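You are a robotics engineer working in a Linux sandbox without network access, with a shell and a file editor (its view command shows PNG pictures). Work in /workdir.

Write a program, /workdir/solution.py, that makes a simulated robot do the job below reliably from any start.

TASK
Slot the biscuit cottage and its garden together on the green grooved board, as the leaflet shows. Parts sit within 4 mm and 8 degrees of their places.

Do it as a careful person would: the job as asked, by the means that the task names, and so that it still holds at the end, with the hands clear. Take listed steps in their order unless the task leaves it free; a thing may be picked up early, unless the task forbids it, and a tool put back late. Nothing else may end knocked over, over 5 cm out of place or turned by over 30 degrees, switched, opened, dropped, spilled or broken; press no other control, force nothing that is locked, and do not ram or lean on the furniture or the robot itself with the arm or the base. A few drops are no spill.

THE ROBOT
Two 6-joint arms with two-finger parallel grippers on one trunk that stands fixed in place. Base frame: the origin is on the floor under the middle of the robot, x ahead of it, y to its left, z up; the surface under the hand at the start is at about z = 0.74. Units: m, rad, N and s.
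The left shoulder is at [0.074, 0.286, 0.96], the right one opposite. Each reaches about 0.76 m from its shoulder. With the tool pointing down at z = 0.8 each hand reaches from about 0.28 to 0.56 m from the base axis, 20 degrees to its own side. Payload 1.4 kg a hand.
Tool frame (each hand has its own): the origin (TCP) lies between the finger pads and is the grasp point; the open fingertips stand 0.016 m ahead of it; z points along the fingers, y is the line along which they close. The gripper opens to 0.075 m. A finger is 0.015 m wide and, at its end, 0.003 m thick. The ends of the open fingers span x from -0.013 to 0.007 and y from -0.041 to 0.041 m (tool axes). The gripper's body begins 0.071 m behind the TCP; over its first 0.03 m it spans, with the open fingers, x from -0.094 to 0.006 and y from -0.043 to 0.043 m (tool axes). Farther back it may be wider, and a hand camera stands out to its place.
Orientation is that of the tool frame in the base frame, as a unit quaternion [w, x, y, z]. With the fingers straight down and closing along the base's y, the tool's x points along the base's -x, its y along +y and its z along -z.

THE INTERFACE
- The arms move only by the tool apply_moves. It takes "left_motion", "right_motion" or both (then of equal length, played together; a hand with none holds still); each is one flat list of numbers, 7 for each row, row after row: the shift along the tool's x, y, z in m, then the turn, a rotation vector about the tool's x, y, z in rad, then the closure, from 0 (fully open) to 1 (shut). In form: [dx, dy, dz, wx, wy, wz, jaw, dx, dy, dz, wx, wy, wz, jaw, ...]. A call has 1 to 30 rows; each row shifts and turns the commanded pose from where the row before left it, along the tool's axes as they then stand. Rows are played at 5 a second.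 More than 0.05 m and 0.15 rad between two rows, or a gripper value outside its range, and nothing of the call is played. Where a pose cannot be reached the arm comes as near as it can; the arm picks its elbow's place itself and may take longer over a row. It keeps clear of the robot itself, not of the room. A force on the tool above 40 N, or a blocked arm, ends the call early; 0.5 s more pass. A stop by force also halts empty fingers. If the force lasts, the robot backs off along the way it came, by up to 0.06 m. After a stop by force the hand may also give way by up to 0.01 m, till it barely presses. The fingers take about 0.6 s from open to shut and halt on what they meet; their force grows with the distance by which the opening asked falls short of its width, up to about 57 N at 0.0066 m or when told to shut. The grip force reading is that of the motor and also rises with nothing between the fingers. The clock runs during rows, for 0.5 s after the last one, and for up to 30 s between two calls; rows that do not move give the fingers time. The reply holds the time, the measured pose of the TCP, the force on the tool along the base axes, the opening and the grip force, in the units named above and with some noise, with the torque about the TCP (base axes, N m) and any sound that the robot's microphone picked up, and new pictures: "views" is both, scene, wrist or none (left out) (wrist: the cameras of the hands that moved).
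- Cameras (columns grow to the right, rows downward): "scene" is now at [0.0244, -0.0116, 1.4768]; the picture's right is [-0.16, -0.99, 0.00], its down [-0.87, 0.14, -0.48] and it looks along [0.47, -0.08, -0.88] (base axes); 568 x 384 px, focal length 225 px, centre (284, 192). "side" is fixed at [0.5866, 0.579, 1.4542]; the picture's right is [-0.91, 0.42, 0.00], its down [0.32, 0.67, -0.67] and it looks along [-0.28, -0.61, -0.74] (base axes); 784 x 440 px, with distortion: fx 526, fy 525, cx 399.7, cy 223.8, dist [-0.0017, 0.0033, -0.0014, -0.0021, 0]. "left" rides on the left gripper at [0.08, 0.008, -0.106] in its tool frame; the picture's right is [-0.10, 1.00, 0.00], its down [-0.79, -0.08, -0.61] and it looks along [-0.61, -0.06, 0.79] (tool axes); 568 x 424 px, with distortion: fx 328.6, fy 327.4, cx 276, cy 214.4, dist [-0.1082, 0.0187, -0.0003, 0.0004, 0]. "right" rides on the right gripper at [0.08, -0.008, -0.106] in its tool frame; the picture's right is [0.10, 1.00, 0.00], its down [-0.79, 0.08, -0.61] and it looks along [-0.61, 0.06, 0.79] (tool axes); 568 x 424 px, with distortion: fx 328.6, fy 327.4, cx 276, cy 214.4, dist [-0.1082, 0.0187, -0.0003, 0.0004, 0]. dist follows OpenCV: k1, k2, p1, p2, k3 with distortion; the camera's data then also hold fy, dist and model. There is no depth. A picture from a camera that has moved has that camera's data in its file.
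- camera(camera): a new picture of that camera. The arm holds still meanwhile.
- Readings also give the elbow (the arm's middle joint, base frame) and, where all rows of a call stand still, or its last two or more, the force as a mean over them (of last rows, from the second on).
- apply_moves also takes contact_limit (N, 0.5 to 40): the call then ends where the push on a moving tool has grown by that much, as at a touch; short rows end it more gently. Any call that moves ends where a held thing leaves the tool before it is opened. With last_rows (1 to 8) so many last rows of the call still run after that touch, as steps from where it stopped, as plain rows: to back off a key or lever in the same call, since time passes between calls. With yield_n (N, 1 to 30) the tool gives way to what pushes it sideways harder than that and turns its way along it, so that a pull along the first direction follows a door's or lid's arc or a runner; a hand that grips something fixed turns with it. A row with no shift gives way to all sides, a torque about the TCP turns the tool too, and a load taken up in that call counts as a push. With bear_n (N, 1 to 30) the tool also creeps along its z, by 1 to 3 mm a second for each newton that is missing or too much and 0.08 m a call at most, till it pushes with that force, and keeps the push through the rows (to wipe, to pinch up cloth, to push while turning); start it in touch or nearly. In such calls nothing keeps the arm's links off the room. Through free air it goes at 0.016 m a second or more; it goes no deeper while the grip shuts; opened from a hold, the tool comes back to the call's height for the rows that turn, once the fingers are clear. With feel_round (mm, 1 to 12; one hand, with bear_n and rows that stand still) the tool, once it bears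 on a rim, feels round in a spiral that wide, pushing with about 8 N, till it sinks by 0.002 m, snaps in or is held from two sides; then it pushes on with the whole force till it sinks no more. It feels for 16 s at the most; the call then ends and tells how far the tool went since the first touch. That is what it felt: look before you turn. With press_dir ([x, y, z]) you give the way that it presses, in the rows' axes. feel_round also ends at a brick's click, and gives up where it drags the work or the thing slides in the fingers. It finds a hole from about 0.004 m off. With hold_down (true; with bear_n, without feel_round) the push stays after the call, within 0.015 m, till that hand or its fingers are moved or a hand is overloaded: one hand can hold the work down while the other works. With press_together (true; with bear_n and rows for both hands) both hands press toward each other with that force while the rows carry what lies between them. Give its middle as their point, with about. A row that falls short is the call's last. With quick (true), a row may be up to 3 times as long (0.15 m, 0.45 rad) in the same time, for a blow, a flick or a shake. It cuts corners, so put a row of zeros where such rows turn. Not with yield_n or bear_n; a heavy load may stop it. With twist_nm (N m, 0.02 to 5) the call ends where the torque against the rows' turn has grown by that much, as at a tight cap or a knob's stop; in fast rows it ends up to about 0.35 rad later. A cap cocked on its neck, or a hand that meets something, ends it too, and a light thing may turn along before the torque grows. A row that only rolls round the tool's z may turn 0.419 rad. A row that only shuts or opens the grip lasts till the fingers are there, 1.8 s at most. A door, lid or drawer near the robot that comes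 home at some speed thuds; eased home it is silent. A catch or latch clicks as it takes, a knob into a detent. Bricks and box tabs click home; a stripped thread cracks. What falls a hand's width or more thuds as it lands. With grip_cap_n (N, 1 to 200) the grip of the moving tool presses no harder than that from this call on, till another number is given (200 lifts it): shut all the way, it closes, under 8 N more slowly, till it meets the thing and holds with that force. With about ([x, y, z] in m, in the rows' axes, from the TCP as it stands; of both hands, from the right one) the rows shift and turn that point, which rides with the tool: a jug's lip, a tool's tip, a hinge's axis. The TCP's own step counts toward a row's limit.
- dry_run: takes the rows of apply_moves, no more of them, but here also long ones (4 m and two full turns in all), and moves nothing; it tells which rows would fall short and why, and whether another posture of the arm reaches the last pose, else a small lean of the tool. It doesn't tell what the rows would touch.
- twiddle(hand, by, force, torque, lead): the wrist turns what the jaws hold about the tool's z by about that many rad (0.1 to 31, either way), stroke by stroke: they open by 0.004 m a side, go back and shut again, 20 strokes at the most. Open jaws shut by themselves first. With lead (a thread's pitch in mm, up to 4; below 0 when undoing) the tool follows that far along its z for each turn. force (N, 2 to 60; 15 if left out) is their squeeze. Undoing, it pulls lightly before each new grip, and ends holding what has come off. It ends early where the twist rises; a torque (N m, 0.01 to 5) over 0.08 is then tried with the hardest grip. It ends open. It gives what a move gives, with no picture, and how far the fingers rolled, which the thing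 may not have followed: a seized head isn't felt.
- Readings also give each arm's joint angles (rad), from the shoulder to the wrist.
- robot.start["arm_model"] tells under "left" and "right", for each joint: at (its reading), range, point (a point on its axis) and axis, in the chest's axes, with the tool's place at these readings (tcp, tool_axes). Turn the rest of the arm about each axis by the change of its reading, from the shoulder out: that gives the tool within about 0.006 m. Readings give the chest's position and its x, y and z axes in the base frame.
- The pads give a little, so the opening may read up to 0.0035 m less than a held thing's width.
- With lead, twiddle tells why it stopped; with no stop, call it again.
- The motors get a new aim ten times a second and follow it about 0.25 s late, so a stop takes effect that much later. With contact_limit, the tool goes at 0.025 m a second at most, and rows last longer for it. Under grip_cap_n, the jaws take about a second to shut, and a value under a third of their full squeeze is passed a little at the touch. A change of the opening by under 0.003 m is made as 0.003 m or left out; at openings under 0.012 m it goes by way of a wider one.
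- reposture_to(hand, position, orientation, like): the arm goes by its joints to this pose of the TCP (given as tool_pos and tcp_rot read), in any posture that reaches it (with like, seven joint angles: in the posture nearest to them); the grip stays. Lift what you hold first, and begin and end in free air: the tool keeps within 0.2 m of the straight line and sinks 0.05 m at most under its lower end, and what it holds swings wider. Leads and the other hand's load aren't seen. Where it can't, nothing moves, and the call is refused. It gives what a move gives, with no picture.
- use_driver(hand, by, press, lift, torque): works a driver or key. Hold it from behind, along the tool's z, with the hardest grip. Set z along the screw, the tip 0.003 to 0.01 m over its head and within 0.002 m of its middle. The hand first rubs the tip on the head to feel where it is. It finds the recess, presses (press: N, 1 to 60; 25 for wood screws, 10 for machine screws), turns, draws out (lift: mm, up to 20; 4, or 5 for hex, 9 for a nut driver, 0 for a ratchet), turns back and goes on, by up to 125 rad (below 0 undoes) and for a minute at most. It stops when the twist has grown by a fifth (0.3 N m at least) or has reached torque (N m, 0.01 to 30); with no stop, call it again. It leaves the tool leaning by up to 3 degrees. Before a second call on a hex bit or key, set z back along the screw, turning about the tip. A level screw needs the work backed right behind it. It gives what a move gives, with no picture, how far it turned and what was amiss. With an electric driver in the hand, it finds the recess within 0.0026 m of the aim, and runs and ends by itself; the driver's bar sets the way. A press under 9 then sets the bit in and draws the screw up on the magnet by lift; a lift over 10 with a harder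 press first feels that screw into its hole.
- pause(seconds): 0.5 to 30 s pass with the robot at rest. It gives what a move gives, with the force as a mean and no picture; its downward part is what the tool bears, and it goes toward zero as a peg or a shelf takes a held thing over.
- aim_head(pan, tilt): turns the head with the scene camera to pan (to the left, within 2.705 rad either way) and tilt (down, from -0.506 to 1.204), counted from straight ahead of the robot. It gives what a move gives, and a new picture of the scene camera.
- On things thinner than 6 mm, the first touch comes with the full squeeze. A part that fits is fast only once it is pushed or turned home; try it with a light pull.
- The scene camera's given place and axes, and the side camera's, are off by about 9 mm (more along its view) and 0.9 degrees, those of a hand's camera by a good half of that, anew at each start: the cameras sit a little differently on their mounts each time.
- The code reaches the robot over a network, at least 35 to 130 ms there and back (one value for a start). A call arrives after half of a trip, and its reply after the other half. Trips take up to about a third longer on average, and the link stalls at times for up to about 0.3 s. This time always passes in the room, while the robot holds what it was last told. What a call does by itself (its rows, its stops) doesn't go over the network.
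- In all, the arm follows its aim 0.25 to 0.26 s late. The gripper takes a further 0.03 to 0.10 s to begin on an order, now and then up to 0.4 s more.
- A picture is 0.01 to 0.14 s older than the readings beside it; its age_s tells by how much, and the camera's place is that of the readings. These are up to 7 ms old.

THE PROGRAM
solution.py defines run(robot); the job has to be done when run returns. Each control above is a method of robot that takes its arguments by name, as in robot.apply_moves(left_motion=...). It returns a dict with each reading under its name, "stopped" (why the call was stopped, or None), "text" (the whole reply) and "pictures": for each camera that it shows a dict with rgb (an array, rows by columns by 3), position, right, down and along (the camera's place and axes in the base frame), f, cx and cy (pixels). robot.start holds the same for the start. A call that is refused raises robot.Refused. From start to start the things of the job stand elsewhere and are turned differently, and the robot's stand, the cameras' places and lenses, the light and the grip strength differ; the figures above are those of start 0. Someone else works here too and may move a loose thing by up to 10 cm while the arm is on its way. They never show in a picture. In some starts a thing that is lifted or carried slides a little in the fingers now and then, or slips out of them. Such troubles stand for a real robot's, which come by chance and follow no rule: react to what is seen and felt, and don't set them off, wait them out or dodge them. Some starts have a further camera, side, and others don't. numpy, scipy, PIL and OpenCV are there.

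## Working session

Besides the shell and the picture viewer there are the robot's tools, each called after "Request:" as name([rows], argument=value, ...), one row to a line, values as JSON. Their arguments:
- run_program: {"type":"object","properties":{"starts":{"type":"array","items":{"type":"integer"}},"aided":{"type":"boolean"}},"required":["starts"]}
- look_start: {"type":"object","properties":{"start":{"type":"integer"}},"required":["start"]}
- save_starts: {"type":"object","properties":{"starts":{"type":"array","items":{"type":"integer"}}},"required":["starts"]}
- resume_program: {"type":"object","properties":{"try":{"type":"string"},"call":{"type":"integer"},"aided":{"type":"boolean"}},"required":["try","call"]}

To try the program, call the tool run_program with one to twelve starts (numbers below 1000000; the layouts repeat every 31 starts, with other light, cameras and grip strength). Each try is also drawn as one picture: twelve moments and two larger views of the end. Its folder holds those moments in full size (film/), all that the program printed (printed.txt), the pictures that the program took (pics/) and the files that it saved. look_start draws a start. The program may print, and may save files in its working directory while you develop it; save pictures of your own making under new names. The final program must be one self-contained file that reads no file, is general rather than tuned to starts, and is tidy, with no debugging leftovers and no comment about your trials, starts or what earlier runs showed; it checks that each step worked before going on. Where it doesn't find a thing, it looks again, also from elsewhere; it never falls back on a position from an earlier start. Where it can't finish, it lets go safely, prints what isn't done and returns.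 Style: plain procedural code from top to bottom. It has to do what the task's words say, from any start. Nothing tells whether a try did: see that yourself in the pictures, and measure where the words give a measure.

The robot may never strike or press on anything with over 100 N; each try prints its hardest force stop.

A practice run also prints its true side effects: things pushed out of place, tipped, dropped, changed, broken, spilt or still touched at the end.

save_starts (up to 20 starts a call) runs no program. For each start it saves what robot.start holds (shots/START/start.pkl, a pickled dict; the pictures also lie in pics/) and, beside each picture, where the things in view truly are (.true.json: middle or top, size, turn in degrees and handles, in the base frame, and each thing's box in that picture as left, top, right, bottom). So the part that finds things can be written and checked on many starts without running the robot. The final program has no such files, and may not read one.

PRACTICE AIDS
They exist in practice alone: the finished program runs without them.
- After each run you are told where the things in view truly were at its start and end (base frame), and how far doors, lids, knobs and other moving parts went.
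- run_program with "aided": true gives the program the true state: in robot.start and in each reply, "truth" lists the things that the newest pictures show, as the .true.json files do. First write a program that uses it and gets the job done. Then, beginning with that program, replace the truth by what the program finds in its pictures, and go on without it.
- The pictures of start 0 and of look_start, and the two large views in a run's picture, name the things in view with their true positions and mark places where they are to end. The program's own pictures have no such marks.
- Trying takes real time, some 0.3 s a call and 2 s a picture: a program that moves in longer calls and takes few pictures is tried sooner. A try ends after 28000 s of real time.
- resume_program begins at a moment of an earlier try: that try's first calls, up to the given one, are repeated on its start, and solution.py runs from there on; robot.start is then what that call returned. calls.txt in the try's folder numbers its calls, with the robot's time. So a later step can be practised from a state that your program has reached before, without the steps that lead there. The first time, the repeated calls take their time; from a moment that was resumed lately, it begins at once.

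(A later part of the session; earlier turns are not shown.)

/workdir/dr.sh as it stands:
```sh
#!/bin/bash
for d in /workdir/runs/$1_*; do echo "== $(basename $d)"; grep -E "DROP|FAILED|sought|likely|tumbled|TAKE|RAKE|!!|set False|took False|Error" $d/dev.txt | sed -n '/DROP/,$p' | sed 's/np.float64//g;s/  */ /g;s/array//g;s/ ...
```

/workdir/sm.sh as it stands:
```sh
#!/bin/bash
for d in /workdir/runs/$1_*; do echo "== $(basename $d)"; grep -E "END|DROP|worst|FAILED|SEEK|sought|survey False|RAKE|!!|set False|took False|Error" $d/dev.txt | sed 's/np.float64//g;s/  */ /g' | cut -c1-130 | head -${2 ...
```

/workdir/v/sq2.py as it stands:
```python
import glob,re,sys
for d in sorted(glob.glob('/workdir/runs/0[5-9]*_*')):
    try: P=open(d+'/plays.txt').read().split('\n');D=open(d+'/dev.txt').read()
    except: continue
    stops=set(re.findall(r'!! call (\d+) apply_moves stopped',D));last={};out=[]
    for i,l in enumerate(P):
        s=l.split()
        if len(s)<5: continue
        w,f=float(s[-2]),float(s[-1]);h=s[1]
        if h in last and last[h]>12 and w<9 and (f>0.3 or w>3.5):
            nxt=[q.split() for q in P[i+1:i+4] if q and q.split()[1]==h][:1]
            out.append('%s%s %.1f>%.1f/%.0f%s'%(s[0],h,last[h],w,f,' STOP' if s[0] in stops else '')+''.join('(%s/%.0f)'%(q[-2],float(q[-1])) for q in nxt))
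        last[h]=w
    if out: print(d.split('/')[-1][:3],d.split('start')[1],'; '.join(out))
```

Request:
run_program(starts=[150,151,152,153,154,155,156,157])

```text
start 150: the program ran to its end; ended at 1094 s after 594 calls; force stops 0; side effects: none; picture: runs/072_start150/film.png
truly, at the start (base frame, m): grooved board middle [0.408, 0.004, 0.747], turned -163.0 degrees; wall biscuit middle [0.492, 0.274, 0.778], turned -79.0 degrees; wall biscuit middle [0.451, 0.266, 0.778], turned -79.0 degrees; gable biscuit middle [0.574, 0.29, 0.807], turned -79.0 degrees; gable biscuit middle [0.533, 0.282, 0.807], turned -79.0 degrees; cleft tree biscuit middle [0.519, -0.347, 0.784], turned -90.0 degrees; pointed tree biscuit middle [0.563, -0.255, 0.793], turned -90.0 degrees; frog biscuit middle [0.518, -0.255, 0.775], turned -90.0 degrees; toadstool biscuit middle [0.474, -0.347, 0.772], turned -90.0 degrees; fence biscuit middle [0.429, -0.347, 0.767], turned -90.0 degrees; fence biscuit middle [0.428, -0.255, 0.767], turned -90.0 degrees; fence biscuit middle [0.384, -0.348, 0.767], turned -90.0 degrees; fence biscuit middle [0.383, -0.256, 0.767], turned -90.0 degrees; gate biscuit middle [0.473, -0.255, 0.771], turned -90.0 degrees; roof biscuit middle [0.365, 0.245, 0.744], turned -93.0 degrees; roof biscuit middle [0.286, 0.233, 0.744], turned -91.0 degrees
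truly, at the end (base frame, m): grooved board middle [0.408, 0.004, 0.747], turned -163.0 degrees; wall biscuit middle [0.428, -0.027, 0.775], turned -73.0 degrees; wall biscuit middle [0.496, -0.005, 0.775], turned -73.0 degrees; gable biscuit middle [0.473, -0.049, 0.804], turned -162.0 degrees; gable biscuit middle [0.452, 0.018, 0.804], turned -162.0 degrees; cleft tree biscuit middle [0.347, -0.073, 0.781], turned -163.0 degrees; pointed tree biscuit middle [0.348, -0.073, 0.79], turned -73.0 degrees; frog biscuit middle [0.339, 0.019, 0.772], turned 17.0 degrees; toadstool biscuit middle [0.474, 0.08, 0.769], turned 17.0 degrees; fence biscuit middle [0.429, -0.347, 0.767], turned -90.0 degrees; fence biscuit middle [0.428, -0.255, 0.767], turned -90.0 degrees; fence biscuit middle [0.384, -0.348, 0.767], turned -90.0 degrees; fence biscuit middle [0.383, -0.256, 0.767], turned -90.0 degrees; gate biscuit middle [0.473, -0.255, 0.771], turned -90.0 degrees; roof biscuit middle [0.426, -0.028, 0.825], turned 108.0 degrees; roof biscuit middle [0.499, -0.005, 0.825], turned -73.0 degrees

start 151: the program ran to its end; ended at 1270 s after 799 calls; force stops 0; side effects: none; picture: runs/072_start151/film.png
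truly, at the start (base frame, m): grooved board middle [0.407, -0.077, 0.747], turned 3.0 degrees; wall biscuit middle [0.494, 0.154, 0.778], turned -89.0 degrees; wall biscuit middle [0.452, 0.153, 0.778], turned -89.0 degrees; gable biscuit middle [0.578, 0.155, 0.807], turned -89.0 degrees; gable biscuit middle [0.536, 0.155, 0.807], turned -89.0 degrees; cleft tree biscuit middle [0.535, -0.413, 0.784], turned -79.0 degrees; pointed tree biscuit middle [0.563, -0.315, 0.793], turned -79.0 degrees; frog biscuit middle [0.518, -0.323, 0.775], turned -79.0 degrees; toadstool biscuit middle [0.491, -0.421, 0.772], turned -79.0 degrees; fence biscuit middle [0.447, -0.43, 0.767], turned -79.0 degrees; fence biscuit middle [0.43, -0.339, 0.767], turned -79.0 degrees; fence biscuit middle [0.403, -0.438, 0.767], turned -79.0 degrees; fence biscuit middle [0.386, -0.348, 0.767], turned -79.0 degrees; gate biscuit middle [0.474, -0.331, 0.771], turned -79.0 degrees; roof biscuit middle [0.375, 0.148, 0.744], turned -92.0 degrees; roof biscuit middle [0.257, 0.111, 0.744], turned -94.0 degrees
truly, at the end (base frame, m): grooved board middle [0.409, -0.077, 0.747], turned 3.0 degrees; wall biscuit middle [0.326, -0.045, 0.775], turned -87.0 degrees; wall biscuit middle [0.398, -0.042, 0.775], turned -87.0 degrees; gable biscuit middle [0.36, -0.009, 0.804], turned -177.0 degrees; gable biscuit middle [0.364, -0.079, 0.804], turned -177.0 degrees; cleft tree biscuit middle [0.489, -0.018, 0.781], turned 3.0 degrees; pointed tree biscuit middle [0.489, -0.018, 0.79], turned -87.0 degrees; frog biscuit middle [0.473, -0.108, 0.772], turned 3.0 degrees; toadstool biscuit middle [0.327, -0.134, 0.769], turned 3.0 degrees; fence biscuit middle [0.279, -0.124, 0.764], turned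 93.0 degrees; fence biscuit middle [0.486, -0.165, 0.764], turned -177.0 degrees; fence biscuit middle [0.342, -0.172, 0.764], turned -177.0 degrees; fence biscuit middle [0.543, -0.109, 0.764], turned -87.0 degrees; gate biscuit middle [0.413, -0.169, 0.768], turned -177.0 degrees; roof biscuit middle [0.324, -0.045, 0.824], turned -87.0 degrees; roof biscuit middle [0.4, -0.042, 0.824], turned -87.0 degrees

start 152: the program ran to its end; ended at 1230 s after 706 calls; force stops 0; side effects: none; picture: runs/072_start152/film.png
truly, at the start (base frame, m): grooved board middle [0.339, -0.108, 0.747], turned -94.0 degrees; wall biscuit middle [0.425, 0.177, 0.778], turned -86.0 degrees; wall biscuit middle [0.383, 0.174, 0.778], turned -86.0 degrees; gable biscuit middle [0.508, 0.183, 0.807], turned -86.0 degrees; gable biscuit middle [0.467, 0.18, 0.807], turned -86.0 degrees; cleft tree biscuit middle [0.463, -0.428, 0.784], turned -87.0 degrees; pointed tree biscuit middle [0.504, -0.333, 0.793], turned -87.0 degrees; frog biscuit middle [0.459, -0.336, 0.775], turned -87.0 degrees; toadstool biscuit middle [0.418, -0.43, 0.772], turned -87.0 degrees; fence biscuit middle [0.373, -0.432, 0.767], turned -87.0 degrees; fence biscuit middle [0.369, -0.34, 0.767], turned -87.0 degrees; fence biscuit middle [0.328, -0.434, 0.767], turned -87.0 degrees; fence biscuit middle [0.324, -0.342, 0.767], turned -87.0 degrees; gate biscuit middle [0.414, -0.338, 0.771], turned -87.0 degrees; roof biscuit middle [0.312, 0.141, 0.744], turned -92.0 degrees; roof biscuit middle [0.213, 0.148, 0.744], turned -88.0 degrees
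truly, at the end (base frame, m): grooved board middle [0.339, -0.108, 0.747], turned -94.0 degrees; wall biscuit middle [0.38, -0.031, 0.775], turned 176.0 degrees; wall biscuit middle [0.375, -0.102, 0.775], turned 176.0 degrees; gable biscuit middle [0.413, -0.069, 0.804], turned -94.0 degrees; gable biscuit middle [0.343, -0.064, 0.804], turned -94.0 degrees; cleft tree biscuit middle [0.388, -0.194, 0.781], turned -94.0 degrees; pointed tree biscuit middle [0.388, -0.194, 0.79], turned -4.0 degrees; frog biscuit middle [0.3, -0.168, 0.772], turned -94.0 degrees; toadstool biscuit middle [0.293, -0.019, 0.769], turned -94.0 degrees; fence biscuit middle [0.242, -0.173, 0.764], turned -95.0 degrees; fence biscuit middle [0.252, -0.03, 0.764], turned -95.0 degrees; fence biscuit middle [0.289, -0.237, 0.764], turned 176.0 degrees; fence biscuit middle [0.309, 0.026, 0.764], turned -4.0 degrees; gate biscuit middle [0.247, -0.102, 0.768], turned 85.0 degrees; roof biscuit middle [0.375, -0.105, 0.824], turned 175.0 degrees; roof biscuit middle [0.381, -0.029, 0.824], turned -5.0 degrees

start 153: the program ran to its end; ended at 1129 s after 645 calls; force stops 0; side effects: none; picture: runs/072_start153/film.png
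truly, at the start (base frame, m): grooved board middle [0.489, -0.004, 0.747], turned -89.0 degrees; wall biscuit middle [0.523, 0.281, 0.778], turned -92.0 degrees; wall biscuit middle [0.481, 0.283, 0.778], turned -92.0 degrees; gable biscuit middle [0.607, 0.279, 0.807], turned -92.0 degrees; gable biscuit middle [0.565, 0.28, 0.807], turned -92.0 degrees; cleft tree biscuit middle [0.571, -0.318, 0.784], turned -89.0 degrees; pointed tree biscuit middle [0.613, -0.225, 0.793], turned -89.0 degrees; frog biscuit middle [0.568, -0.226, 0.775], turned -89.0 degrees; toadstool biscuit middle [0.526, -0.319, 0.772], turned -89.0 degrees; fence biscuit middle [0.481, -0.32, 0.767], turned -89.0 degrees; fence biscuit middle [0.478, -0.228, 0.767], turned -89.0 degrees; fence biscuit middle [0.436, -0.321, 0.767], turned -89.0 degrees; fence biscuit middle [0.433, -0.229, 0.767], turned -89.0 degrees; gate biscuit middle [0.523, -0.227, 0.771], turned -89.0 degrees; roof biscuit middle [0.412, 0.262, 0.744], turned -87.0 degrees; roof biscuit middle [0.321, 0.136, 0.744], turned -79.0 degrees
truly, at the end (base frame, m): grooved board middle [0.489, -0.003, 0.747], turned -89.0 degrees; wall biscuit middle [0.523, 0.077, 0.775], turned -179.0 degrees; wall biscuit middle [0.524, 0.005, 0.775], turned -179.0 degrees; gable biscuit middle [0.489, 0.04, 0.804], turned -89.0 degrees; gable biscuit middle [0.559, 0.041, 0.804], turned -89.0 degrees; cleft tree biscuit middle [0.545, -0.085, 0.781], turned -89.0 degrees; pointed tree biscuit middle [0.546, -0.085, 0.79], turned 1.0 degrees; frog biscuit middle [0.455, -0.065, 0.772], turned -89.0 degrees; toadstool biscuit middle [0.435, 0.081, 0.769], turned -88.0 degrees; fence biscuit middle [0.448, 0.128, 0.764], turned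 1.0 degrees; fence biscuit middle [0.398, -0.076, 0.764], turned -90.0 degrees; fence biscuit middle [0.451, -0.136, 0.764], turned -179.0 degrees; fence biscuit middle [0.396, 0.067, 0.764], turned -90.0 degrees; gate biscuit middle [0.397, -0.005, 0.768], turned -89.0 degrees; roof biscuit middle [0.524, 0.079, 0.824], turned -179.0 degrees; roof biscuit middle [0.524, 0.003, 0.824], turned -179.0 degrees

start 154: the program ran to its end; ended at 1076 s after 633 calls; force stops 0; side effects: none; picture: runs/072_start154/film.png
truly, at the start (base frame, m): grooved board middle [0.479, -0.064, 0.747], turned -91.0 degrees; wall biscuit middle [0.578, 0.219, 0.778], turned -98.0 degrees; wall biscuit middle [0.536, 0.226, 0.778], turned -98.0 degrees; gable biscuit middle [0.661, 0.207, 0.807], turned -98.0 degrees; gable biscuit middle [0.62, 0.213, 0.807], turned -98.0 degrees; cleft tree biscuit middle [0.581, -0.38, 0.784], turned -93.0 degrees; pointed tree biscuit middle [0.631, -0.29, 0.793], turned -93.0 degrees; frog biscuit middle [0.586, -0.288, 0.775], turned -93.0 degrees; toadstool biscuit middle [0.536, -0.377, 0.772], turned -93.0 degrees; fence biscuit middle [0.491, -0.375, 0.767], turned -93.0 degrees; fence biscuit middle [0.496, -0.283, 0.767], turned -93.0 degrees; fence biscuit middle [0.446, -0.372, 0.767], turned -93.0 degrees; fence biscuit middle [0.451, -0.28, 0.767], turned -93.0 degrees; gate biscuit middle [0.541, -0.285, 0.771], turned -93.0 degrees; roof biscuit middle [0.455, 0.196, 0.744], turned -86.0 degrees; roof biscuit middle [0.369, 0.167, 0.744], turned -85.0 degrees
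truly, at the end (base frame, m): grooved board middle [0.479, -0.064, 0.747], turned -91.0 degrees; wall biscuit middle [0.517, 0.016, 0.775], turned 178.0 degrees; wall biscuit middle [0.515, -0.056, 0.775], turned 178.0 degrees; gable biscuit middle [0.551, -0.021, 0.804], turned -92.0 degrees; gable biscuit middle [0.481, -0.019, 0.804], turned -91.0 degrees; cleft tree biscuit middle [0.533, -0.148, 0.781], turned -91.0 degrees; pointed tree biscuit middle [0.533, -0.147, 0.79], turned -2.0 degrees; frog biscuit middle [0.443, -0.126, 0.772], turned -92.0 degrees; toadstool biscuit middle [0.428, 0.022, 0.769], turned -91.0 degrees; fence biscuit middle [0.386, -0.133, 0.764], turned -92.0 degrees; fence biscuit middle [0.437, -0.195, 0.764], turned 179.0 degrees; fence biscuit middle [0.389, 0.01, 0.764], turned -91.0 degrees; fence biscuit middle [0.443, 0.069, 0.764], turned -1.0 degrees; gate biscuit middle [0.387, -0.062, 0.768], turned -92.0 degrees; roof biscuit middle [0.517, 0.018, 0.824], turned 178.0 degrees; roof biscuit middle [0.515, -0.058, 0.824], turned 178.0 degrees

start 155: the program ran to its end; ended at 1302 s after 726 calls; force stops 0; side effects: none; picture: runs/072_start155/film.png
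truly, at the start (base frame, m): grooved board middle [0.317, 0.005, 0.747], turned 93.0 degrees; wall biscuit middle [0.442, 0.273, 0.778], turned -90.0 degrees; wall biscuit middle [0.4, 0.273, 0.778], turned -90.0 degrees; gable biscuit middle [0.526, 0.273, 0.807], turned -90.0 degrees; gable biscuit middle [0.484, 0.273, 0.807], turned -90.0 degrees; cleft tree biscuit middle [0.461, -0.335, 0.784], turned -102.0 degrees; pointed tree biscuit middle [0.524, -0.254, 0.793], turned -102.0 degrees; frog biscuit middle [0.48, -0.245, 0.775], turned -102.0 degrees; toadstool biscuit middle [0.417, -0.326, 0.772], turned -102.0 degrees; fence biscuit middle [0.373, -0.317, 0.767], turned -102.0 degrees; fence biscuit middle [0.392, -0.227, 0.767], turned -102.0 degrees; fence biscuit middle [0.329, -0.307, 0.767], turned -102.0 degrees; fence biscuit middle [0.348, -0.217, 0.767], turned -102.0 degrees; gate biscuit middle [0.436, -0.236, 0.771], turned -102.0 degrees; roof biscuit middle [0.319, 0.285, 0.744], turned -89.0 degrees; roof biscuit middle [0.225, 0.267, 0.744], turned -84.0 degrees
truly, at the end (base frame, m): grooved board middle [0.318, 0.036, 0.747], turned 94.0 degrees; wall biscuit middle [0.285, 0.023, 0.775], turned -176.0 degrees; wall biscuit middle [0.29, -0.048, 0.775], turned -176.0 degrees; gable biscuit middle [0.253, -0.015, 0.804], turned -86.0 degrees; gable biscuit middle [0.322, -0.01, 0.804], turned -86.0 degrees; cleft tree biscuit middle [0.257, 0.113, 0.781], turned -86.0 degrees; pointed tree biscuit middle [0.257, 0.112, 0.79], turned 5.0 degrees; frog biscuit middle [0.348, 0.1, 0.772], turned -85.0 degrees; toadstool biscuit middle [0.378, -0.046, 0.769], turned -85.0 degrees; fence biscuit middle [0.415, -0.029, 0.764],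 turned -86.0 degrees; fence biscuit middle [0.369, -0.093, 0.764], turned -176.0 degrees; fence biscuit middle [0.404, 0.114, 0.764], turned -85.0 degrees; fence biscuit middle [0.348, 0.17, 0.764], turned 4.0 degrees; gate biscuit middle [0.41, 0.043, 0.768], turned -86.0 degrees; roof biscuit middle [0.291, -0.051, 0.824], turned -176.0 degrees; roof biscuit middle [0.284, 0.025, 0.824], turned -176.0 degrees

start 156: the program ran to its end; ended at 1395 s after 713 calls; force stops 0; side effects: none; picture: runs/072_start156/film.png
truly, at the start (base frame, m): grooved board middle [0.421, 0.026, 0.747], turned 5.0 degrees; wall biscuit middle [0.493, 0.27, 0.778], turned -102.0 degrees; wall biscuit middle [0.452, 0.279, 0.778], turned -102.0 degrees; gable biscuit middle [0.575, 0.253, 0.807], turned -102.0 degrees; gable biscuit middle [0.534, 0.262, 0.807], turned -102.0 degrees; cleft tree biscuit middle [0.509, -0.353, 0.784], turned -93.0 degrees; pointed tree biscuit middle [0.558, -0.264, 0.793], turned -93.0 degrees; frog biscuit middle [0.513, -0.262, 0.775], turned -93.0 degrees; toadstool biscuit middle [0.464, -0.351, 0.772], turned -93.0 degrees; fence biscuit middle [0.419, -0.349, 0.767], turned -93.0 degrees; fence biscuit middle [0.423, -0.257, 0.767], turned -93.0 degrees; fence biscuit middle [0.374, -0.347, 0.767], turned -93.0 degrees; fence biscuit middle [0.378, -0.255, 0.767], turned -93.0 degrees; gate biscuit middle [0.468, -0.259, 0.771], turned -93.0 degrees; roof biscuit middle [0.359, 0.244, 0.744], turned -85.0 degrees; roof biscuit middle [0.263, 0.27, 0.744], turned -91.0 degrees
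truly, at the end (base frame, m): grooved board middle [0.422, 0.026, 0.747], turned 5.0 degrees; wall biscuit middle [0.411, 0.06, 0.775], turned -85.0 degrees; wall biscuit middle [0.34, 0.053, 0.775], turned -85.0 degrees; gable biscuit middle [0.372, 0.091, 0.804], turned -175.0 degrees; gable biscuit middle [0.379, 0.021, 0.804], turned -175.0 degrees; cleft tree biscuit middle [0.499, 0.088, 0.781], turned 5.0 degrees; pointed tree biscuit middle [0.5, 0.087, 0.79], turned -85.0 degrees; frog biscuit middle [0.487, -0.004, 0.772], turned 5.0 degrees; toadstool biscuit middle [0.343, -0.035, 0.769], turned 5.0 degrees; fence biscuit middle [0.418, -0.349, 0.767], turned -93.0 degrees; fence biscuit middle [0.423, -0.257, 0.767], turned -93.0 degrees; fence biscuit middle [0.286, -0.201, 0.759], turned 95.0 degrees; fence biscuit middle [0.378, -0.255, 0.767], turned -93.0 degrees; gate biscuit middle [0.431, -0.066, 0.768], turned -175.0 degrees; roof biscuit middle [0.337, 0.053, 0.824], turned 95.0 degrees; roof biscuit middle [0.413, 0.06, 0.824], turned 95.0 degrees

start 157: the program ran to its end; ended at 680 s after 330 calls; force stops 0; side effects: none; picture: runs/072_start157/film.png
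truly, at the start (base frame, m): grooved board middle [0.424, -0.014, 0.747], turned -94.0 degrees; wall biscuit middle [0.487, 0.223, 0.778], turned -89.0 degrees; wall biscuit middle [0.445, 0.223, 0.778], turned -89.0 degrees; gable biscuit middle [0.571, 0.225, 0.807], turned -89.0 degrees; gable biscuit middle [0.529, 0.224, 0.807], turned -89.0 degrees; cleft tree biscuit middle [0.515, -0.322, 0.784], turned -89.0 degrees; pointed tree biscuit middle [0.558, -0.229, 0.793], turned -89.0 degrees; frog biscuit middle [0.513, -0.23, 0.775], turned -89.0 degrees; toadstool biscuit middle [0.47, -0.323, 0.772], turned -89.0 degrees; fence biscuit middle [0.425, -0.324, 0.767], turned -89.0 degrees; fence biscuit middle [0.423, -0.232, 0.767], turned -89.0 degrees; fence biscuit middle [0.38, -0.325, 0.767], turned -89.0 degrees; fence biscuit middle [0.378, -0.233, 0.767], turned -89.0 degrees; gate biscuit middle [0.468, -0.231, 0.771], turned -89.0 degrees; roof biscuit middle [0.366, 0.224, 0.744], turned -100.0 degrees; roof biscuit middle [0.252, 0.252, 0.744], turned -93.0 degrees
truly, at the end (base frame, m): grooved board middle [0.424, -0.014, 0.747], turned -94.0 degrees; wall biscuit middle [0.464, 0.064, 0.775], turned 176.0 degrees; wall biscuit middle [0.459, -0.007, 0.775], turned 177.0 degrees; gable biscuit middle [0.426, 0.03, 0.804], turned -94.0 degrees; gable biscuit middle [0.496, 0.027, 0.804], turned -94.0 degrees; cleft tree biscuit middle [0.473, -0.099, 0.781], turned -94.0 degrees; pointed tree biscuit middle [0.473, -0.099, 0.79], turned -4.0 degrees; frog biscuit middle [0.513, -0.23, 0.775], turned -89.0 degrees; toadstool biscuit middle [0.47, -0.323, 0.772], turned -89.0 degrees; fence biscuit middle [0.425, -0.324, 0.767], turned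 -89.0 degrees; fence biscuit middle [0.423, -0.232, 0.767], turned -89.0 degrees; fence biscuit middle [0.38, -0.325, 0.767], turned -89.0 degrees; fence biscuit middle [0.378, -0.233, 0.767], turned -89.0 degrees; gate biscuit middle [0.468, -0.231, 0.771], turned -89.0 degrees; roof biscuit middle [0.459, -0.01, 0.825], turned 177.0 degrees; roof biscuit middle [0.28, 0.34, 0.744], turned -93.0 degrees
```

```bash
cd /workdir; ./sm.sh 072 24; python3 v/sq2.py | grep '^072'; for s in 150 156 157; do cat runs/072_start$s/printed.txt | tail -5; done
```

```text
== 072_start150
1320 RAKE gumdrop 1 [ 471. -426.2 740. ] [0. 0. 0.] way [-1. 0.] 150.0 call 496
1627 set False gumdrop 1 misfit [302.2 0.2] pre 10.2/5.1/2 call 591 t 1084.0
1627 FAILED gumdrop
1634 END t 1094.2 cpu 270 open {'gumdrop': 1, 'gate': 1, 'fence': 4}
1634 worst (((386.8732345964126), (17.12515303119359)), 'fence 4')
== 072_start151
 186 SEEK gumdrop 1 [ 318. -455. 740.] call 39
 201 sought True gumdrop 1 [ 318. -455. 740.]
 837 SEEK roof 1 [367. 149. 740.] call 375
 848 sought True roof 1 [312. 115. 740.]
 848 took False 0.0742 0.0 call 379
1709 END t 1270.2 cpu 134 open {}
1709 worst (((1.4340954455422963), (0.6172787643337332)), 'roof 1')
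== 072_start152
 715 RAKE roof 2 [206.1 141.7 740. ] [-0. -0. 91.7] way [1. 0.03] 80.0 call 285
1606 set False fence 1 misfit [21.1 11.8] pre call 677 t 1169.5
1680 END t 1229.6 cpu 165 open {}
1680 worst (((0.994508181773323), (0.2676902113445539)), 'gumdrop 1')
== 072_start153
 537 !! call 223 apply_moves None ['right hand out of reach, approached as far as the arm can: row 3 (row 3: the arm would meet th
1022 RAKE gumdrop 2 [ 760. -273.6 740. ] [0. 0. 0.] way [-0.42 0.91] 70.0 call 441
1490 END t 1129.3 cpu 150 open {}
1490 worst (((1.1961656807930563), (0.7748278757748412)), 'roof 2')
== 072_start154
1434 END t 1075.8 cpu 118 open {}
1434 worst (((1.1480006726441288), (0.7123929079496636)), 'roof 2')
== 072_start155
 799 RAKE board [334.8 -0.9 740. ] [ 0.1 0.1 92.9] way [-0.05 1. ] 40.0 call 298
 849 SEEK roof 1 [335. 281. 740.] call 315
 860 sought True roof 1 [346. 338. 740.]
 860 took False 0.0736 0.0 call 320
 951 RAKE roof 2 [240.1 262.7 740. ] [-0. -0. 95.4] way [1. 0.09] 80.0 call 354
1586 !! call 632 apply_moves None ["left hand out of reach, approached as far as the arm can: row 23 (row 23: the arm would meet t
1769 END t 1301.8 cpu 180 open {}
1769 worst (((1.030164643556873), (0.5377473715805923)), 'gable 3')
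== 072_start156
 97 SEEK board [435. 36. 740.] call 6
 124 sought True board [435. 29. 740.]
 487 set False wall 2 misfit [16.7 0.6] pre 7.5/1.1/0 call 183 t 318.0
 867 took False 0.074 0.0 call 375
1325 !! call 582 apply_moves None ['left hand out of reach, approached as far as the arm can: row 30 (row 30: the arm would meet t
1448 set False fence 2 misfit [21.5 19.2] pre call 619 t 1078.6
1554 SEEK fence 2 [ 292. -205. 751.] call 649
1750 sought False fence 2 [400. 0. 0.]
1750 FAILED fence
1760 END t 1394.7 cpu 179 open {'fence': 4}
1760 worst (((748.6312608245561), (4.479438855097064)), 'fence 2')
== 072_start157
 130 SEEK board [421. -7. 740.] call 18
 148 sought True board [421. -8. 740.]
 729 SEEK roof 2 [248. 259. 740.] call 281
 787 sought True roof 2 [277. 347. 741.]
 787 took False 0.0745 0.1 call 300
 854 FAILED roof
 862 END t 679.5 cpu 102 open {'roof': 1, 'toadstool': 1, 'frog': 1, 'gumdrop': 2, 'gate': 1, 'fence': 4}
 862 worst (((443.0925070314558), (0.02123115559899946)), 'gumdrop 1')
072 150 499r 32.0>7.4/0(7.4/0)
072 151 603r 51.8>0.0/44(0.0/44); 610r 24.0>7.7/10(7.7/10)
072 152 382r 75.1>0.0/34(0.0/34); 391r 24.1>7.8/8(7.8/9); 517r 31.4>0.0/38(0.0/39); 527r 24.1>7.8/8(7.8/8); 557r 15.5>0.0/38(0.0/38); 566r 24.1>7.8/8(7.8/8)
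072 153 442r 74.5>7.3/0(7.3/0); 524r 52.4>0.0/26(0.0/26); 530r 24.1>7.6/10(7.6/9)
072 155 234l 70.2>0.0/39(0.0/39); 243l 23.9>7.6/10(7.6/10)
072 156 605r 51.8>0.0/41(0.0/42); 612r 23.9>7.7/10(7.7/10)
```

```bash
cd /workdir; cat src/i_look.py
```

```text
# ---------------------------------------------------------------- looking for things

NUDGED = (on_table(3, 2), on_table(10, 7))
UNSETTLED = (spread(3, 3, 5, 5, 5, 4),)
SETTLED, PROPPED = spread(0.8, 0.8, 0.8, 1.5, 1, 1), spread(4, 4, 4, 6, 6, 6)
CELL = 3 * MM
NOWHERE = shift(0.4, 0, 0)
HEAD_SQUARES = [(0.42, -0.32), (0.42, 0), (0.42, 0.32), (0.66, -0.32)], 0.24


def look(world, camera):
    """A new view from this camera."""
    view = make_view(world["robot"].camera(camera=camera)["pictures"][camera])
    view["camera"] = camera + " camera"
    if view["camera"] not in world["things"]:
        put(world, view["camera"], None, None, view["pose"], HEAD_ERROR)
    view["pose"] = pose_of(world, view["camera"])
    return view


def painted(view, bodies, points):
    """The colour, as its difference from the mat's, that the bodies show toward each of these points."""
    eye = view["pose"][:3, 3]
    paint = cast(bodies, eye, unit(points.reshape(-1, 3) - eye))[1].reshape(points.shape[:2])
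    return tones(RGB)[paint, 1:] - tones(RGB[PAINT["mat"]])[1:], paint


def level_grid(middle, half, z):
    line = np.arange(-round(half / CELL), round(half / CELL) + 1) * CELL
    return np.stack(np.meshgrid(middle[0] + line, middle[1] + line, [z], indexing="ij"), -1)[:, :, 0]


def resembles(seen, paint, least):
    """Where these colours are this paint's, at no less than this share of its strength."""
    colour = (tones(RGB[paint]) - tones(RGB[PAINT["mat"]]))[1:]
    share = np.clip(seen @ colour / (colour @ colour + 1e-6), least, 1.3)
    return np.linalg.norm(seen - share[..., None] * colour, axis=-1) < 0.06 + 0.18 * np.linalg.norm(colour)


def widened(mask):
    return cv2.dilate(mask.astype(np.uint8), np.ones((5, 5))) > 0


def unexplained(world, view, names, grid):
    """The picture's colours on this grid, blank wherever things other than those named account for them."""
    _, paint = painted(view, occluders(world, view["camera"], names), grid)
    pixels = project(view, grid.reshape(-1, 3)).reshape(*grid.shape[:2], 2)
    seen = sample(view["tones"], pixels)[..., 1:]
    shown = in_picture(view, pixels, 1) & (paint != PAINT["finger"])
    whites = view["tones"][(view["tones"][..., 0] > np.median(view["tones"][..., 0]))
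                           & (np.abs(view["tones"][..., 1:]).max(-1) < 0.2)]
    seen = seen - (np.median(whites[:, 1:], axis=0) if len(whites) else 0)
    for number in np.unique(paint):
        shown &= ~(resembles(seen, number, 0) & widened(paint == number))
    return (seen * shown[..., None]).astype(np.float32)


def sightings(world, view, name, rest, middle, half):
    """The likeliest poses of a thing that lies as rest does, near middle; best first, each with its score."""
    names = [name, *children(world, name)]
    bodies = [dict(body, pose=inv(pose_of(world, name)) @ body["pose"]) for body in bodies_of(world, names)]
    skin = carry(rest, skin_of(bodies[name in RACK_GROOVES:]))
    radius, level = np.linalg.norm(skin[:, :2], axis=1).max() + 0.01, TABLE_Z + skin[:, 2].mean()
    patch = level_grid(middle, radius, level)
    seen = unexplained(world, view, names, level_grid(middle, half + radius, level))
    kind = world["things"][name]["kind"]
    found = []
    for heading in np.arange(0, {"gumdrop": 1, "roof": 180}.get(kind, 360), 6 if radius > 0.09 else 10) * DEG:
        pose = shift(*middle[:2], TABLE_Z) @ turn(z=heading) @ rest
        colours, _ = painted(view, [dict(body, pose=pose @ body["pose"]) for body in bodies], patch)
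        colours = cv2.GaussianBlur(colours, (0, 0), 0.8)
        mask = cv2.dilate((np.abs(colours).max(-1) > 0.1).astype(np.float32), np.ones((7, 7)))
        score = 2 * cv2.matchTemplate(seen, colours, cv2.TM_CCORR) / (
            cv2.matchTemplate((seen ** 2).sum(-1), mask, cv2.TM_CCORR) + (colours ** 2).sum() + 1e-6)
        for cell in np.argwhere((score == cv2.dilate(score, np.ones((9, 9)))) & (score > 0.3)):
            found.append((score[tuple(cell)], shift(*(cell - (np.array(score.shape) - 1) / 2) * CELL) @ pose))
    return sorted(found, key=lambda sighting: -sighting[0])


def greenness(world, view, xs, ys):
    """How green the table's plane looks on this grid; masked where it is hidden."""
    grid = np.stack(np.meshgrid(xs, ys, [TABLE_Z], indexing="ij"), -1)[:, :, 0]
    pixels = project(view, grid.reshape(-1, 3)).reshape(*grid.shape[:2], 2)
    hidden = painted(view, occluders(world, view["camera"], []), grid)[1] != PAINT["mat"]
    hidden = cv2.dilate(hidden.astype(np.uint8), np.ones((3, 21))) | ~in_picture(view, pixels, 1)
    return np.ma.array(-sample(view["tones"], pixels)[..., 1], mask=hidden)


def measure_room(world, view):
    """Finds the wall, where the green table ends on the right, and follows the leaflet's right edge down to its foot."""
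    view["pose"], ys = pose_of(world, view["camera"]), np.arange(-0.64, 0.1, MM)
    green = greenness(world, view, np.arange(0.3, 0.7, 0.01), ys)
    rise = np.median([np.convolve(row, np.hanning(15), "same") for row in np.diff(green).filled(0)], axis=0)
    edge = rise[:np.searchsorted(ys, -0.38)].argmax()
    grey, mint = np.ma.median(green[:, edge - 15:edge - 8]), np.ma.median(green[:, edge + 8:edge + 15])
    mark_room(world)
    behind = greenness(world, view, world["corners"][1, 0] + np.arange(0.13, 0, -0.005), ys)[:, edge + 20:]
    ends = [ys[edge + 20 + (np.convolve(white, np.ones(10), "same") > 5).argmax()]
            for white in (np.abs(behind - grey) < (mint - grey) / 2).filled(False)]
    foot = np.median(ends[:5])
    for end in ends[5:]:
        foot = end if -2 * MM < end - foot < 8 * MM else foot
    world["wall"], world["leaflet"] = ys[edge], foot - 8 * MM
    mark_room(world)


def distinct(found, count):
    """The first few of these sightings that differ in place or heading."""
    kept = []
    for score, pose in sorted(found, key=lambda sighting: -sighting[0]):
        if all(np.linalg.norm(pose[:3, 3] - k[:3, 3]) > 0.02 or pose[:3, 0] @ k[:3, 0] < 0.8 for _, k in kept):
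            kept.append((score, pose))
    return kept[:count]


def viewpoints(world, hand, point, distances, elevations, count=600):
    """Random reachable joint angles at which the hand's camera has this point in the clear part of its picture."""
    random, mount = world["random"], world["things"][hand + " camera"]["local"]
    bearing = np.arctan2(*(point - SHOULDER[hand][:3, 3])[1::-1])
    for _ in range(count):
        sight = turn(z=bearing + random.uniform(-1.9, 1.9)) @ turn(y=np.pi / 2 + random.uniform(*elevations) * DEG)
        camera = (shift(*point) @ sight @ shift(z=-random.uniform(*distances)) @ turn(z=random.uniform(-np.pi, np.pi))
                  @ turn(x=-random.uniform(6, 20) * DEG))
        if strain(world, hand, camera @ inv(mount)) < 0.3:
            yield joints_for(shoulder_of(world, hand), camera @ inv(mount)), camera


def watch(world, hand, names, distances=(0.2, 0.36), elevations=(20, 60), unlike=None):
    """Moves this hand to where its camera sees the most of these things, and otherwise than from the point unlike."""
    if children(world, hand):
        return False
    movers = bodies_of(world, names)
    around = surroundings(world, [], arm_now(world, other(hand)))
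    others = bodies_of(world, all_but(world, names)) + arm_now(world, other(hand))
    shoulder, middle, choices = shoulder_of(world, hand), skin_of(movers).mean(0), []
    for joints, camera in viewpoints(world, hand, middle, distances, elevations, 3000):
        if arm_gap(world, around, hand, joints, FULL_OPENING) > 20 * MM:
            edges = visible_edges(dict(world["lens"][hand], pose=camera), movers,
                                  others + arm_bodies(shoulder, joints, FULL_OPENING)[:3])
            sight = unit(middle - camera[:3, 3])
            score = edges["weight"].sum() / np.sqrt(np.linalg.norm(middle - camera[:3, 3])) if edges else 0
            if world["things"][names[0]]["kind"] in (*HALF_OUTLINES, "roof"):
                score *= 0.3 + abs(sight @ (movers[0]["pose"] @ movers[0]["solids"][0]["frame"])[:3, 2])
            if unlike is not None:
                score *= 0.2 + np.linalg.norm(np.cross(sight, unit(middle - unlike)))
            choices.append((score, joints))
        if len(choices) == 20:
            break
    choices.sort(key=lambda choice: -choice[0])
    return any(score > 0 and travel(world, hand, joints, FULL_OPENING) for score, joints in choices[:10])


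def fits(share):
    return share is not None and share >= GOOD_SHARE


def missing(world, name):
    return pose_of(world, name)[2, 3] < TABLE_Z / 2


def nearest_first(point):
    return HANDS if point[1] > -0.02 else HANDS[::-1]


def confirm(world, view, name):
    """Tracks what a thing stands on and then the thing itself; the share of its edges that match."""
    parent = world["things"][name]["parent"]
    if parent:
        track(world, view, parent, NUDGED)
    return track(world, view, name, UNSETTLED if parent else NUDGED)


def inspect(world, name, looks=1):
    """Takes close looks at a thing from different sides, if need be with each hand; True if so many of them find it."""
    unlike = None
    for hand in nearest_first(pose_of(world, name)[:3, 3]) * looks:
        if looks and watch(world, hand, showing(world, name), (0.2, 0.28), (35, 80), unlike):
            looks -= fits(confirm(world, look(world, hand), name))
            unlike = pose_of(world, hand + " camera")[:3, 3]
    return looks == 0


def lay_down(world, name, pose):
    """Notes a thing as lying free on the table at about this pose."""
    world["things"][name].update(parent=None, local=pose)
    reset_unknowns(world, name, own_axes(world, name, on_table(5, 4)))


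def lies_clear(world, name):
    """Whether a thing, laid flat on the table, would have nothing else under it or against it."""
    others = cKDTree(skin_of(bodies_of(world, all_but(world, [name]))))
    return others.query(skin_of(bodies_of(world, [name])))[0].min() > 8 * MM


def table_sightings(world, view, name, middles, half):
    """The two likeliest poses of a thing in these squares; the leaflet and the other things on the table are no parts."""
    rest = resting_pose(world["things"][name]["kind"])
    found = [sighting for middle in middles for sighting in sightings(world, view, name, rest, middle, half)]
    return distinct([(score, pose) for score, pose in found if name in PLATES or is_free(world, pose[:3, 3])], 2)


def overlook(world, point, eyes=()):
    """A view of this point from a hand high above it, or far from these earlier viewpoints; None if no hand gets there."""
    choices = []
    for hand in HANDS:
        around = surroundings(world, [], arm_now(world, other(hand)))
        clear = ((joints, camera[:3, 3]) for joints, camera in viewpoints(world, hand, point, (0.3, 0.36), (50, 90))
                 if not children(world, hand) and arm_gap(world, around, hand, joints, FULL_OPENING) == FAR)
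        choices += [(min((np.linalg.norm(eye - earlier) for earlier in eyes), default=eye[2]), hand, joints)
                    for joints, eye in islice(clear, 12)]
    for _, hand, joints in sorted(choices, key=lambda choice: -choice[0])[:4]:
        if travel(world, hand, joints, FULL_OPENING):
            return look(world, hand)
    return None


def clue_from(world, view, name, middle):
    """What a view tells of a lost part, ray by ray through a grid on the table.

    Each ray votes for it (1), against it (-1) or not at all, down to the height where it meets something else."""
    grid, eye = level_grid(middle, 0.24, TABLE_Z), view["pose"][:3, 3]
    rays, solid = unit(grid.reshape(-1, 3) - eye), SHAPES[world["things"][name]["kind"]][0]
    far, paint, *_ = cast(occluders(world, view["camera"], [name]), eye, rays)
    seen, paints = unexplained(world, view, [name], grid), [solid["face"], solid.get("side", solid["face"])]
    telling = in_picture(view, project(view, grid.reshape(-1, 3)), 1).reshape(grid.shape[:2])
    telling &= ~widened(np.isin(paint, paints).reshape(telling.shape))
    votes = np.where(np.any([resembles(seen, each, 0.7) for each in paints], axis=0), 1.0, -1.0 * telling)
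    votes = np.pad(cv2.GaussianBlur(votes, (0, 0), 0.8)[1:-1, 1:-1], 1)
    heights = (eye[2] + far * rays[:, 2]).reshape(votes.shape)
    return {"eye": eye, "corner": grid[0, 0], "map": np.dstack([votes, heights]).astype(np.float32)}


def agreement(clues, points, normals):
    """How well the clues bear out each of many poses of a flat part, given by points on it and its face's normal."""
    total = np.zeros(len(points))
    for clue in clues:
        sight = points - clue["eye"]
        cells = (clue["eye"] + sight * (TABLE_Z - clue["eye"][2]) / sight[..., 2:] - clue["corner"]) / CELL
        votes, heights = sample(clue["map"], cells[..., 1::-1]).transpose(2, 0, 1)
        facing = 0.15 + np.abs((normals * unit(sight.mean(1))).sum(1))
        total += facing * (votes * (points[..., 2] > heights - 3 * MM)).mean(1)
    return total


def likely_poses(world, kind, clues, near):
    """The two poses near this point that agree best with the clues, climbed to from many random ones."""
    random, middle, tumbles = world["random"], SKINS[kind].mean(0), kind != "gumdrop"
    skin = random.choice(SKINS[kind], 150) - middle
    turns = Rotation.from_rotvec(Rotation.random(8000, random).as_rotvec() * tumbles).as_matrix()
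    places = np.r_[near[:2], TABLE_Z] + random.uniform((-0.12, -0.12, 0), (0.12, 0.12, 0.1), (len(turns), 3))
    scores = np.full(len(turns), -np.inf)
    for stride in np.geomspace(1, 0.04, 240):
        steps = random.normal(size=(2, len(turns), 3)) * stride
        new_turns = Rotation.from_rotvec(0.4 * steps[0] * tumbles).as_matrix() @ turns
        points, new_places = skin @ new_turns.transpose(0, 2, 1), places + 0.012 * steps[1]
        new_places[:, 2] = np.maximum(new_places[:, 2], TABLE_Z - points[..., 2].min(1))
        new_scores = agreement(clues, points + new_places[:, None], new_turns @ SHAPES[kind][0]["frame"][:3, 2])
        better = new_scores > scores
        turns[better], places[better], scores[better] = new_turns[better], new_places[better], new_scores[better]
        best = np.argsort(-scores)[:max(int(0.9 * len(scores)), 200)]
        turns, places, scores = turns[best], places[best], scores[best]
    poses = [shift(*place) @ turn(*rotation) @ shift(*-middle)
             for place, rotation in zip(places, Rotation.from_matrix(turns).as_rotvec())]
    return distinct([(score, pose) for score, pose in zip(scores, poses) if score > max(0.3, 0.8 * scores[0])], 2)


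def find_tumbled(world, name, near):
    """Finds a part near this point however it lies, by its colours in three views; True once close looks confirm it."""
    kind, clues = world["things"][name]["kind"], []
    lay_down(world, name, NOWHERE)
    for _ in range(3):
        view = overlook(world, np.r_[near[:2], TABLE_Z + 0.02], [clue["eye"] for clue in clues])
        if view:
            for plate in PLATES:
                track(world, view, plate, NUDGED)
            view["pose"] = pose_of(world, view["camera"])
            clues.append(clue_from(world, view, name, near))
    for _, pose in likely_poses(world, kind, clues, near):
        if kind == "roof" and pose[2, 2] < 0:
            pose = pose @ shift(z=8 * MM) @ turn(x=np.pi)
        put(world, name, kind, None, pose, PROPPED)
        if inspect(world, name, 2):
            if in_place(world, name):
                put(world, name, kind, "board", inv(pose_of(world, "board")) @ pose_of(world, name), SETTLED)
            return True
    return False


def find_lying(world, view, name, middles, half):
    """Follows up the sightings of a thing in these squares of a view; True once a close look confirms one."""
    lay_down(world, name, NOWHERE)
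    for _, pose in table_sightings(world, view, name, middles, half):
        lay_down(world, name, pose)
        if inspect(world, name) if name in PLATES or lies_clear(world, name) else find_tumbled(world, name, pose[:3, 3]):
            return True
    return False


def seek(world, name):
    """Searches for a thing that is not where it was: from the head, close by with the hands, then all over the table."""
    near = pose_of(world, name)[:3, 3]
    lay_down(world, name, NOWHERE)
    park_both(world)
    found = (find_lying(world, look(world, "scene"), name, *HEAD_SQUARES)
             or name not in PLATES and find_tumbled(world, name, near))
    spots = [np.array((x, y, TABLE_Z)) for x in (0.3, 0.5, 0.7) for y in (-0.42, -0.2, 0.02, 0.24)]
    for point in sorted([np.r_[near[:2], TABLE_Z], *spots], key=lambda point: np.linalg.norm(point - near)):
        if not found and is_free(world, point):
            view = overlook(world, point)
            found = bool(view) and find_lying(world, view, name, [point], 0.14)
    if not found:
        lay_down(world, name, NOWHERE)
    mark_room(world)
    return found


def calibrate(world, hand):
    """Learns the arm's errors from views of the board in widely differing postures; True if enough of them fit."""
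    around = surroundings(world, [], arm_now(world, other(hand)))
    choices = [joints for joints, _ in viewpoints(world, hand, pose_of(world, "board")[:3, 3], (0.22, 0.3), (45, 90))
               if arm_gap(world, around, hand, joints, FULL_OPENING) > 0.035]
    postures, learned = [], 0
    while choices and len(postures) < 5:
        postures.append(max(choices, key=lambda joints: min(np.linalg.norm(joints - p) for p in postures or [PARK[hand]])))
    for joints in sorted(postures, key=lambda joints: joints[5]):
        if travel(world, hand, joints, FULL_OPENING):
            if not (fits(track(world, look(world, hand), "board")) or seek(world, "board")):
                return False
            learned += 1
    return learned >= 3


def survey(world):
    """Finds the kit from the head, and with the board learns how the arms and their cameras truly stand."""
    put(world, "board", "board", None, NOWHERE, on_table(5, 4))
    for rack in RACK_GROOVES:
        put_rack(world, rack, NOWHERE, on_table(5, 4))
    for kind in ("roof", "gumdrop"):
        for number in (1, 2):
            put(world, f"{kind} {number}", kind, None, NOWHERE, on_table(5, 4))
    mark_room(world)
    park_both(world)
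    world["robot"].aim_head(pan=0.0, tilt=1.05)
    view = look(world, "scene")
    for name in children(world, None):
        for _, pose in table_sightings(world, view, name, *HEAD_SQUARES)[:1]:
            lay_down(world, name, pose)
            track(world, view, name)
        if name == PLATES[-1]:
            measure_room(world, view)
    if missing(world, "board") and not seek(world, "board"):
        return False
    if not all(calibrate(world, hand) and park(world, hand) for hand in HANDS):
        return False
    measure_room(world, view)
    found = all(inspect(world, name) or seek(world, name) for name in children(world, None)[1:])
    mark_room(world)
    world["front"] = skin_of(bodies_of(world, children(world, None)))[:, 0].min()
    return found
```

```bash
cd /workdir; awk '$1>=1300' runs/072_start150/dev.txt | sed 's/np.float64//g;s/  */ /g' | grep -v "reach True" | cut -c1-190 | head -120
```

```text
1320 RAKE gumdrop 1 [ 471. -426.2 740. ] [0. 0. 0.] way [-1. 0.] 150.0 call 496
1342 travel left True [0.323 0.331 1.15 ] lead [ 0.2 1. -2.6] [-0.3 -0.5 0.1] call 498
1346 travel right True [ 0.49 -0.407 0.793] lead [ 0.3 -7.5 -1.2] [ 0.4 -0.6 -0.1] call 499
1347 pic 133 right gumdrop 1 0.9 rel 1.8 own [-0.7 -0.5 0. ] [ 0. 0. -0.] 
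1367 pic 134 right gumdrop 1 0.72 rel 1.4 own [-0.9 -0.8 0. ] [ 0. 0. -0.] 
1367 raked True gumdrop 1 [ 319.9 -427.4 740. ] [0. 0. 0.]
1469 TAKE gumdrop 1 right edge+35 at [ 7. -1. 19.] tilt 0 cost 3.2 to None [ 335. -300.] call 516
1494 travel right True [ 0.321 -0.395 0.791] lead [1.8 2.6 0.6] [-0. 0.3 -0.2] call 519
1495 pic 135 right gumdrop 1 0.62 rel 0.6 own [-0.1 -0.1 0. ] [ 0. -0. -0.] 
1501 squeezed 24.6 4.7
1502 took True 0.0246 4.2 call 526
1509 travel right True [ 0.336 -0.291 0.771] lead [0.5 3.9 1.5] [ 0.1 0.1 -0.3] call 527
1511 watch left False dist 760.0
1513 pic 136 right gumdrop 1 0.97 rel 4.1 own [-1.3 -0.5 3.6] [-0.1 0.4 0. ] 
1517 line True 16.4/4.5/0 9.0/2.2/2 4.9/0.9/0 4.2/0.4/0
1520 lower True 4.2/0.4/0 3.4/2.3/5 2.3/3.0/9
1522 pic 137 right gumdrop 1 0.96 rel 1.6 own [ 0.4 -0.2 1.5] [ 0.1 -1.3 0. ] 
1526 watch left False dist 766.0
1529 pic 138 right gumdrop 1 0.96 rel 0.5 own [ 0. -0.1 0.5] [ 0.1 -0.3 0. ] 
1538 line True 4.7/4.4/1 9.7/5.0/-2 9.3/1.6/0 8.4/1.3/2 6.0/1.1/1 5.5/1.2/1 5.0/0.9/2 5.3/0.6/3
1570 lower False 5.3/0.6/3 4.4/2.4/7 7.1/1.0/-2 5.1/0.4/2 4.3/1.8/7 W 4.1/4.2/6 3.7/4.1/11 5.7/1.2/-2 4.7/0.6/3 4.0/1.3/8 W 3.8/7.1/7 3.5/7.1/12
1572 pic 139 right gumdrop 1 0.95 rel 0.4 own [0.3 0.1 0.3] [ 0.2 -2.3 0. ] 
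1576 watch left False dist 763.0
1579 pic 140 right gumdrop 1 0.95 rel 0.2 own [0.1 0. 0.2] [ 0.2 -0.5 -0. ] 
1588 line False 5.1/10.0/1 5.3/9.8/1 9.2/9.1/-1 8.1/3.9/-0 8.7/1.2/1 8.5/1.0/3 8.6/1.6/4 8.4/2.4/6 8.3/2.4/7 8.3/2.7/8 8.3/2.6/8
1592 watch left False dist 764.0
1594 pic 141 right gumdrop 1 0.94 rel 0.1 own [0. 0. 0.1] [ 0.2 -0.3 -0. ] 
1604 line True 8.4/2.7/8 8.5/2.8/8 8.3/2.2/8 8.8/2.2/9 8.8/2.4/9 8.8/2.4/8 8.6/2.4/8
1626 lower False 8.6/2.4/8 8.2/2.4/12 10.9/0.6/-1 8.7/1.0/2 9.7/0.4/8 W 11.2/1.6/10 10.7/1.5/11 W 8.2/1.1/10 8.4/1.2/12
1627 set False gumdrop 1 misfit [302.2 0.2] pre 10.2/5.1/2 call 591 t 1084.0
1627 FAILED gumdrop
1634 travel right True [ 0.35 -0.314 1.144] lead [ 0.1 -1.1 -3.9] [-0.3 -0.1 0.1] call 594
1634 END t 1094.2 cpu 270 open {'gumdrop': 1, 'gate': 1, 'fence': 4}
1634 worst (((386.8732345964126), (17.12515303119359)), 'fence 4')
Not done: 1 x gumdrop not in place.
Not done: 1 x gate not in place.
Not done: 4 x fence not in place.
```

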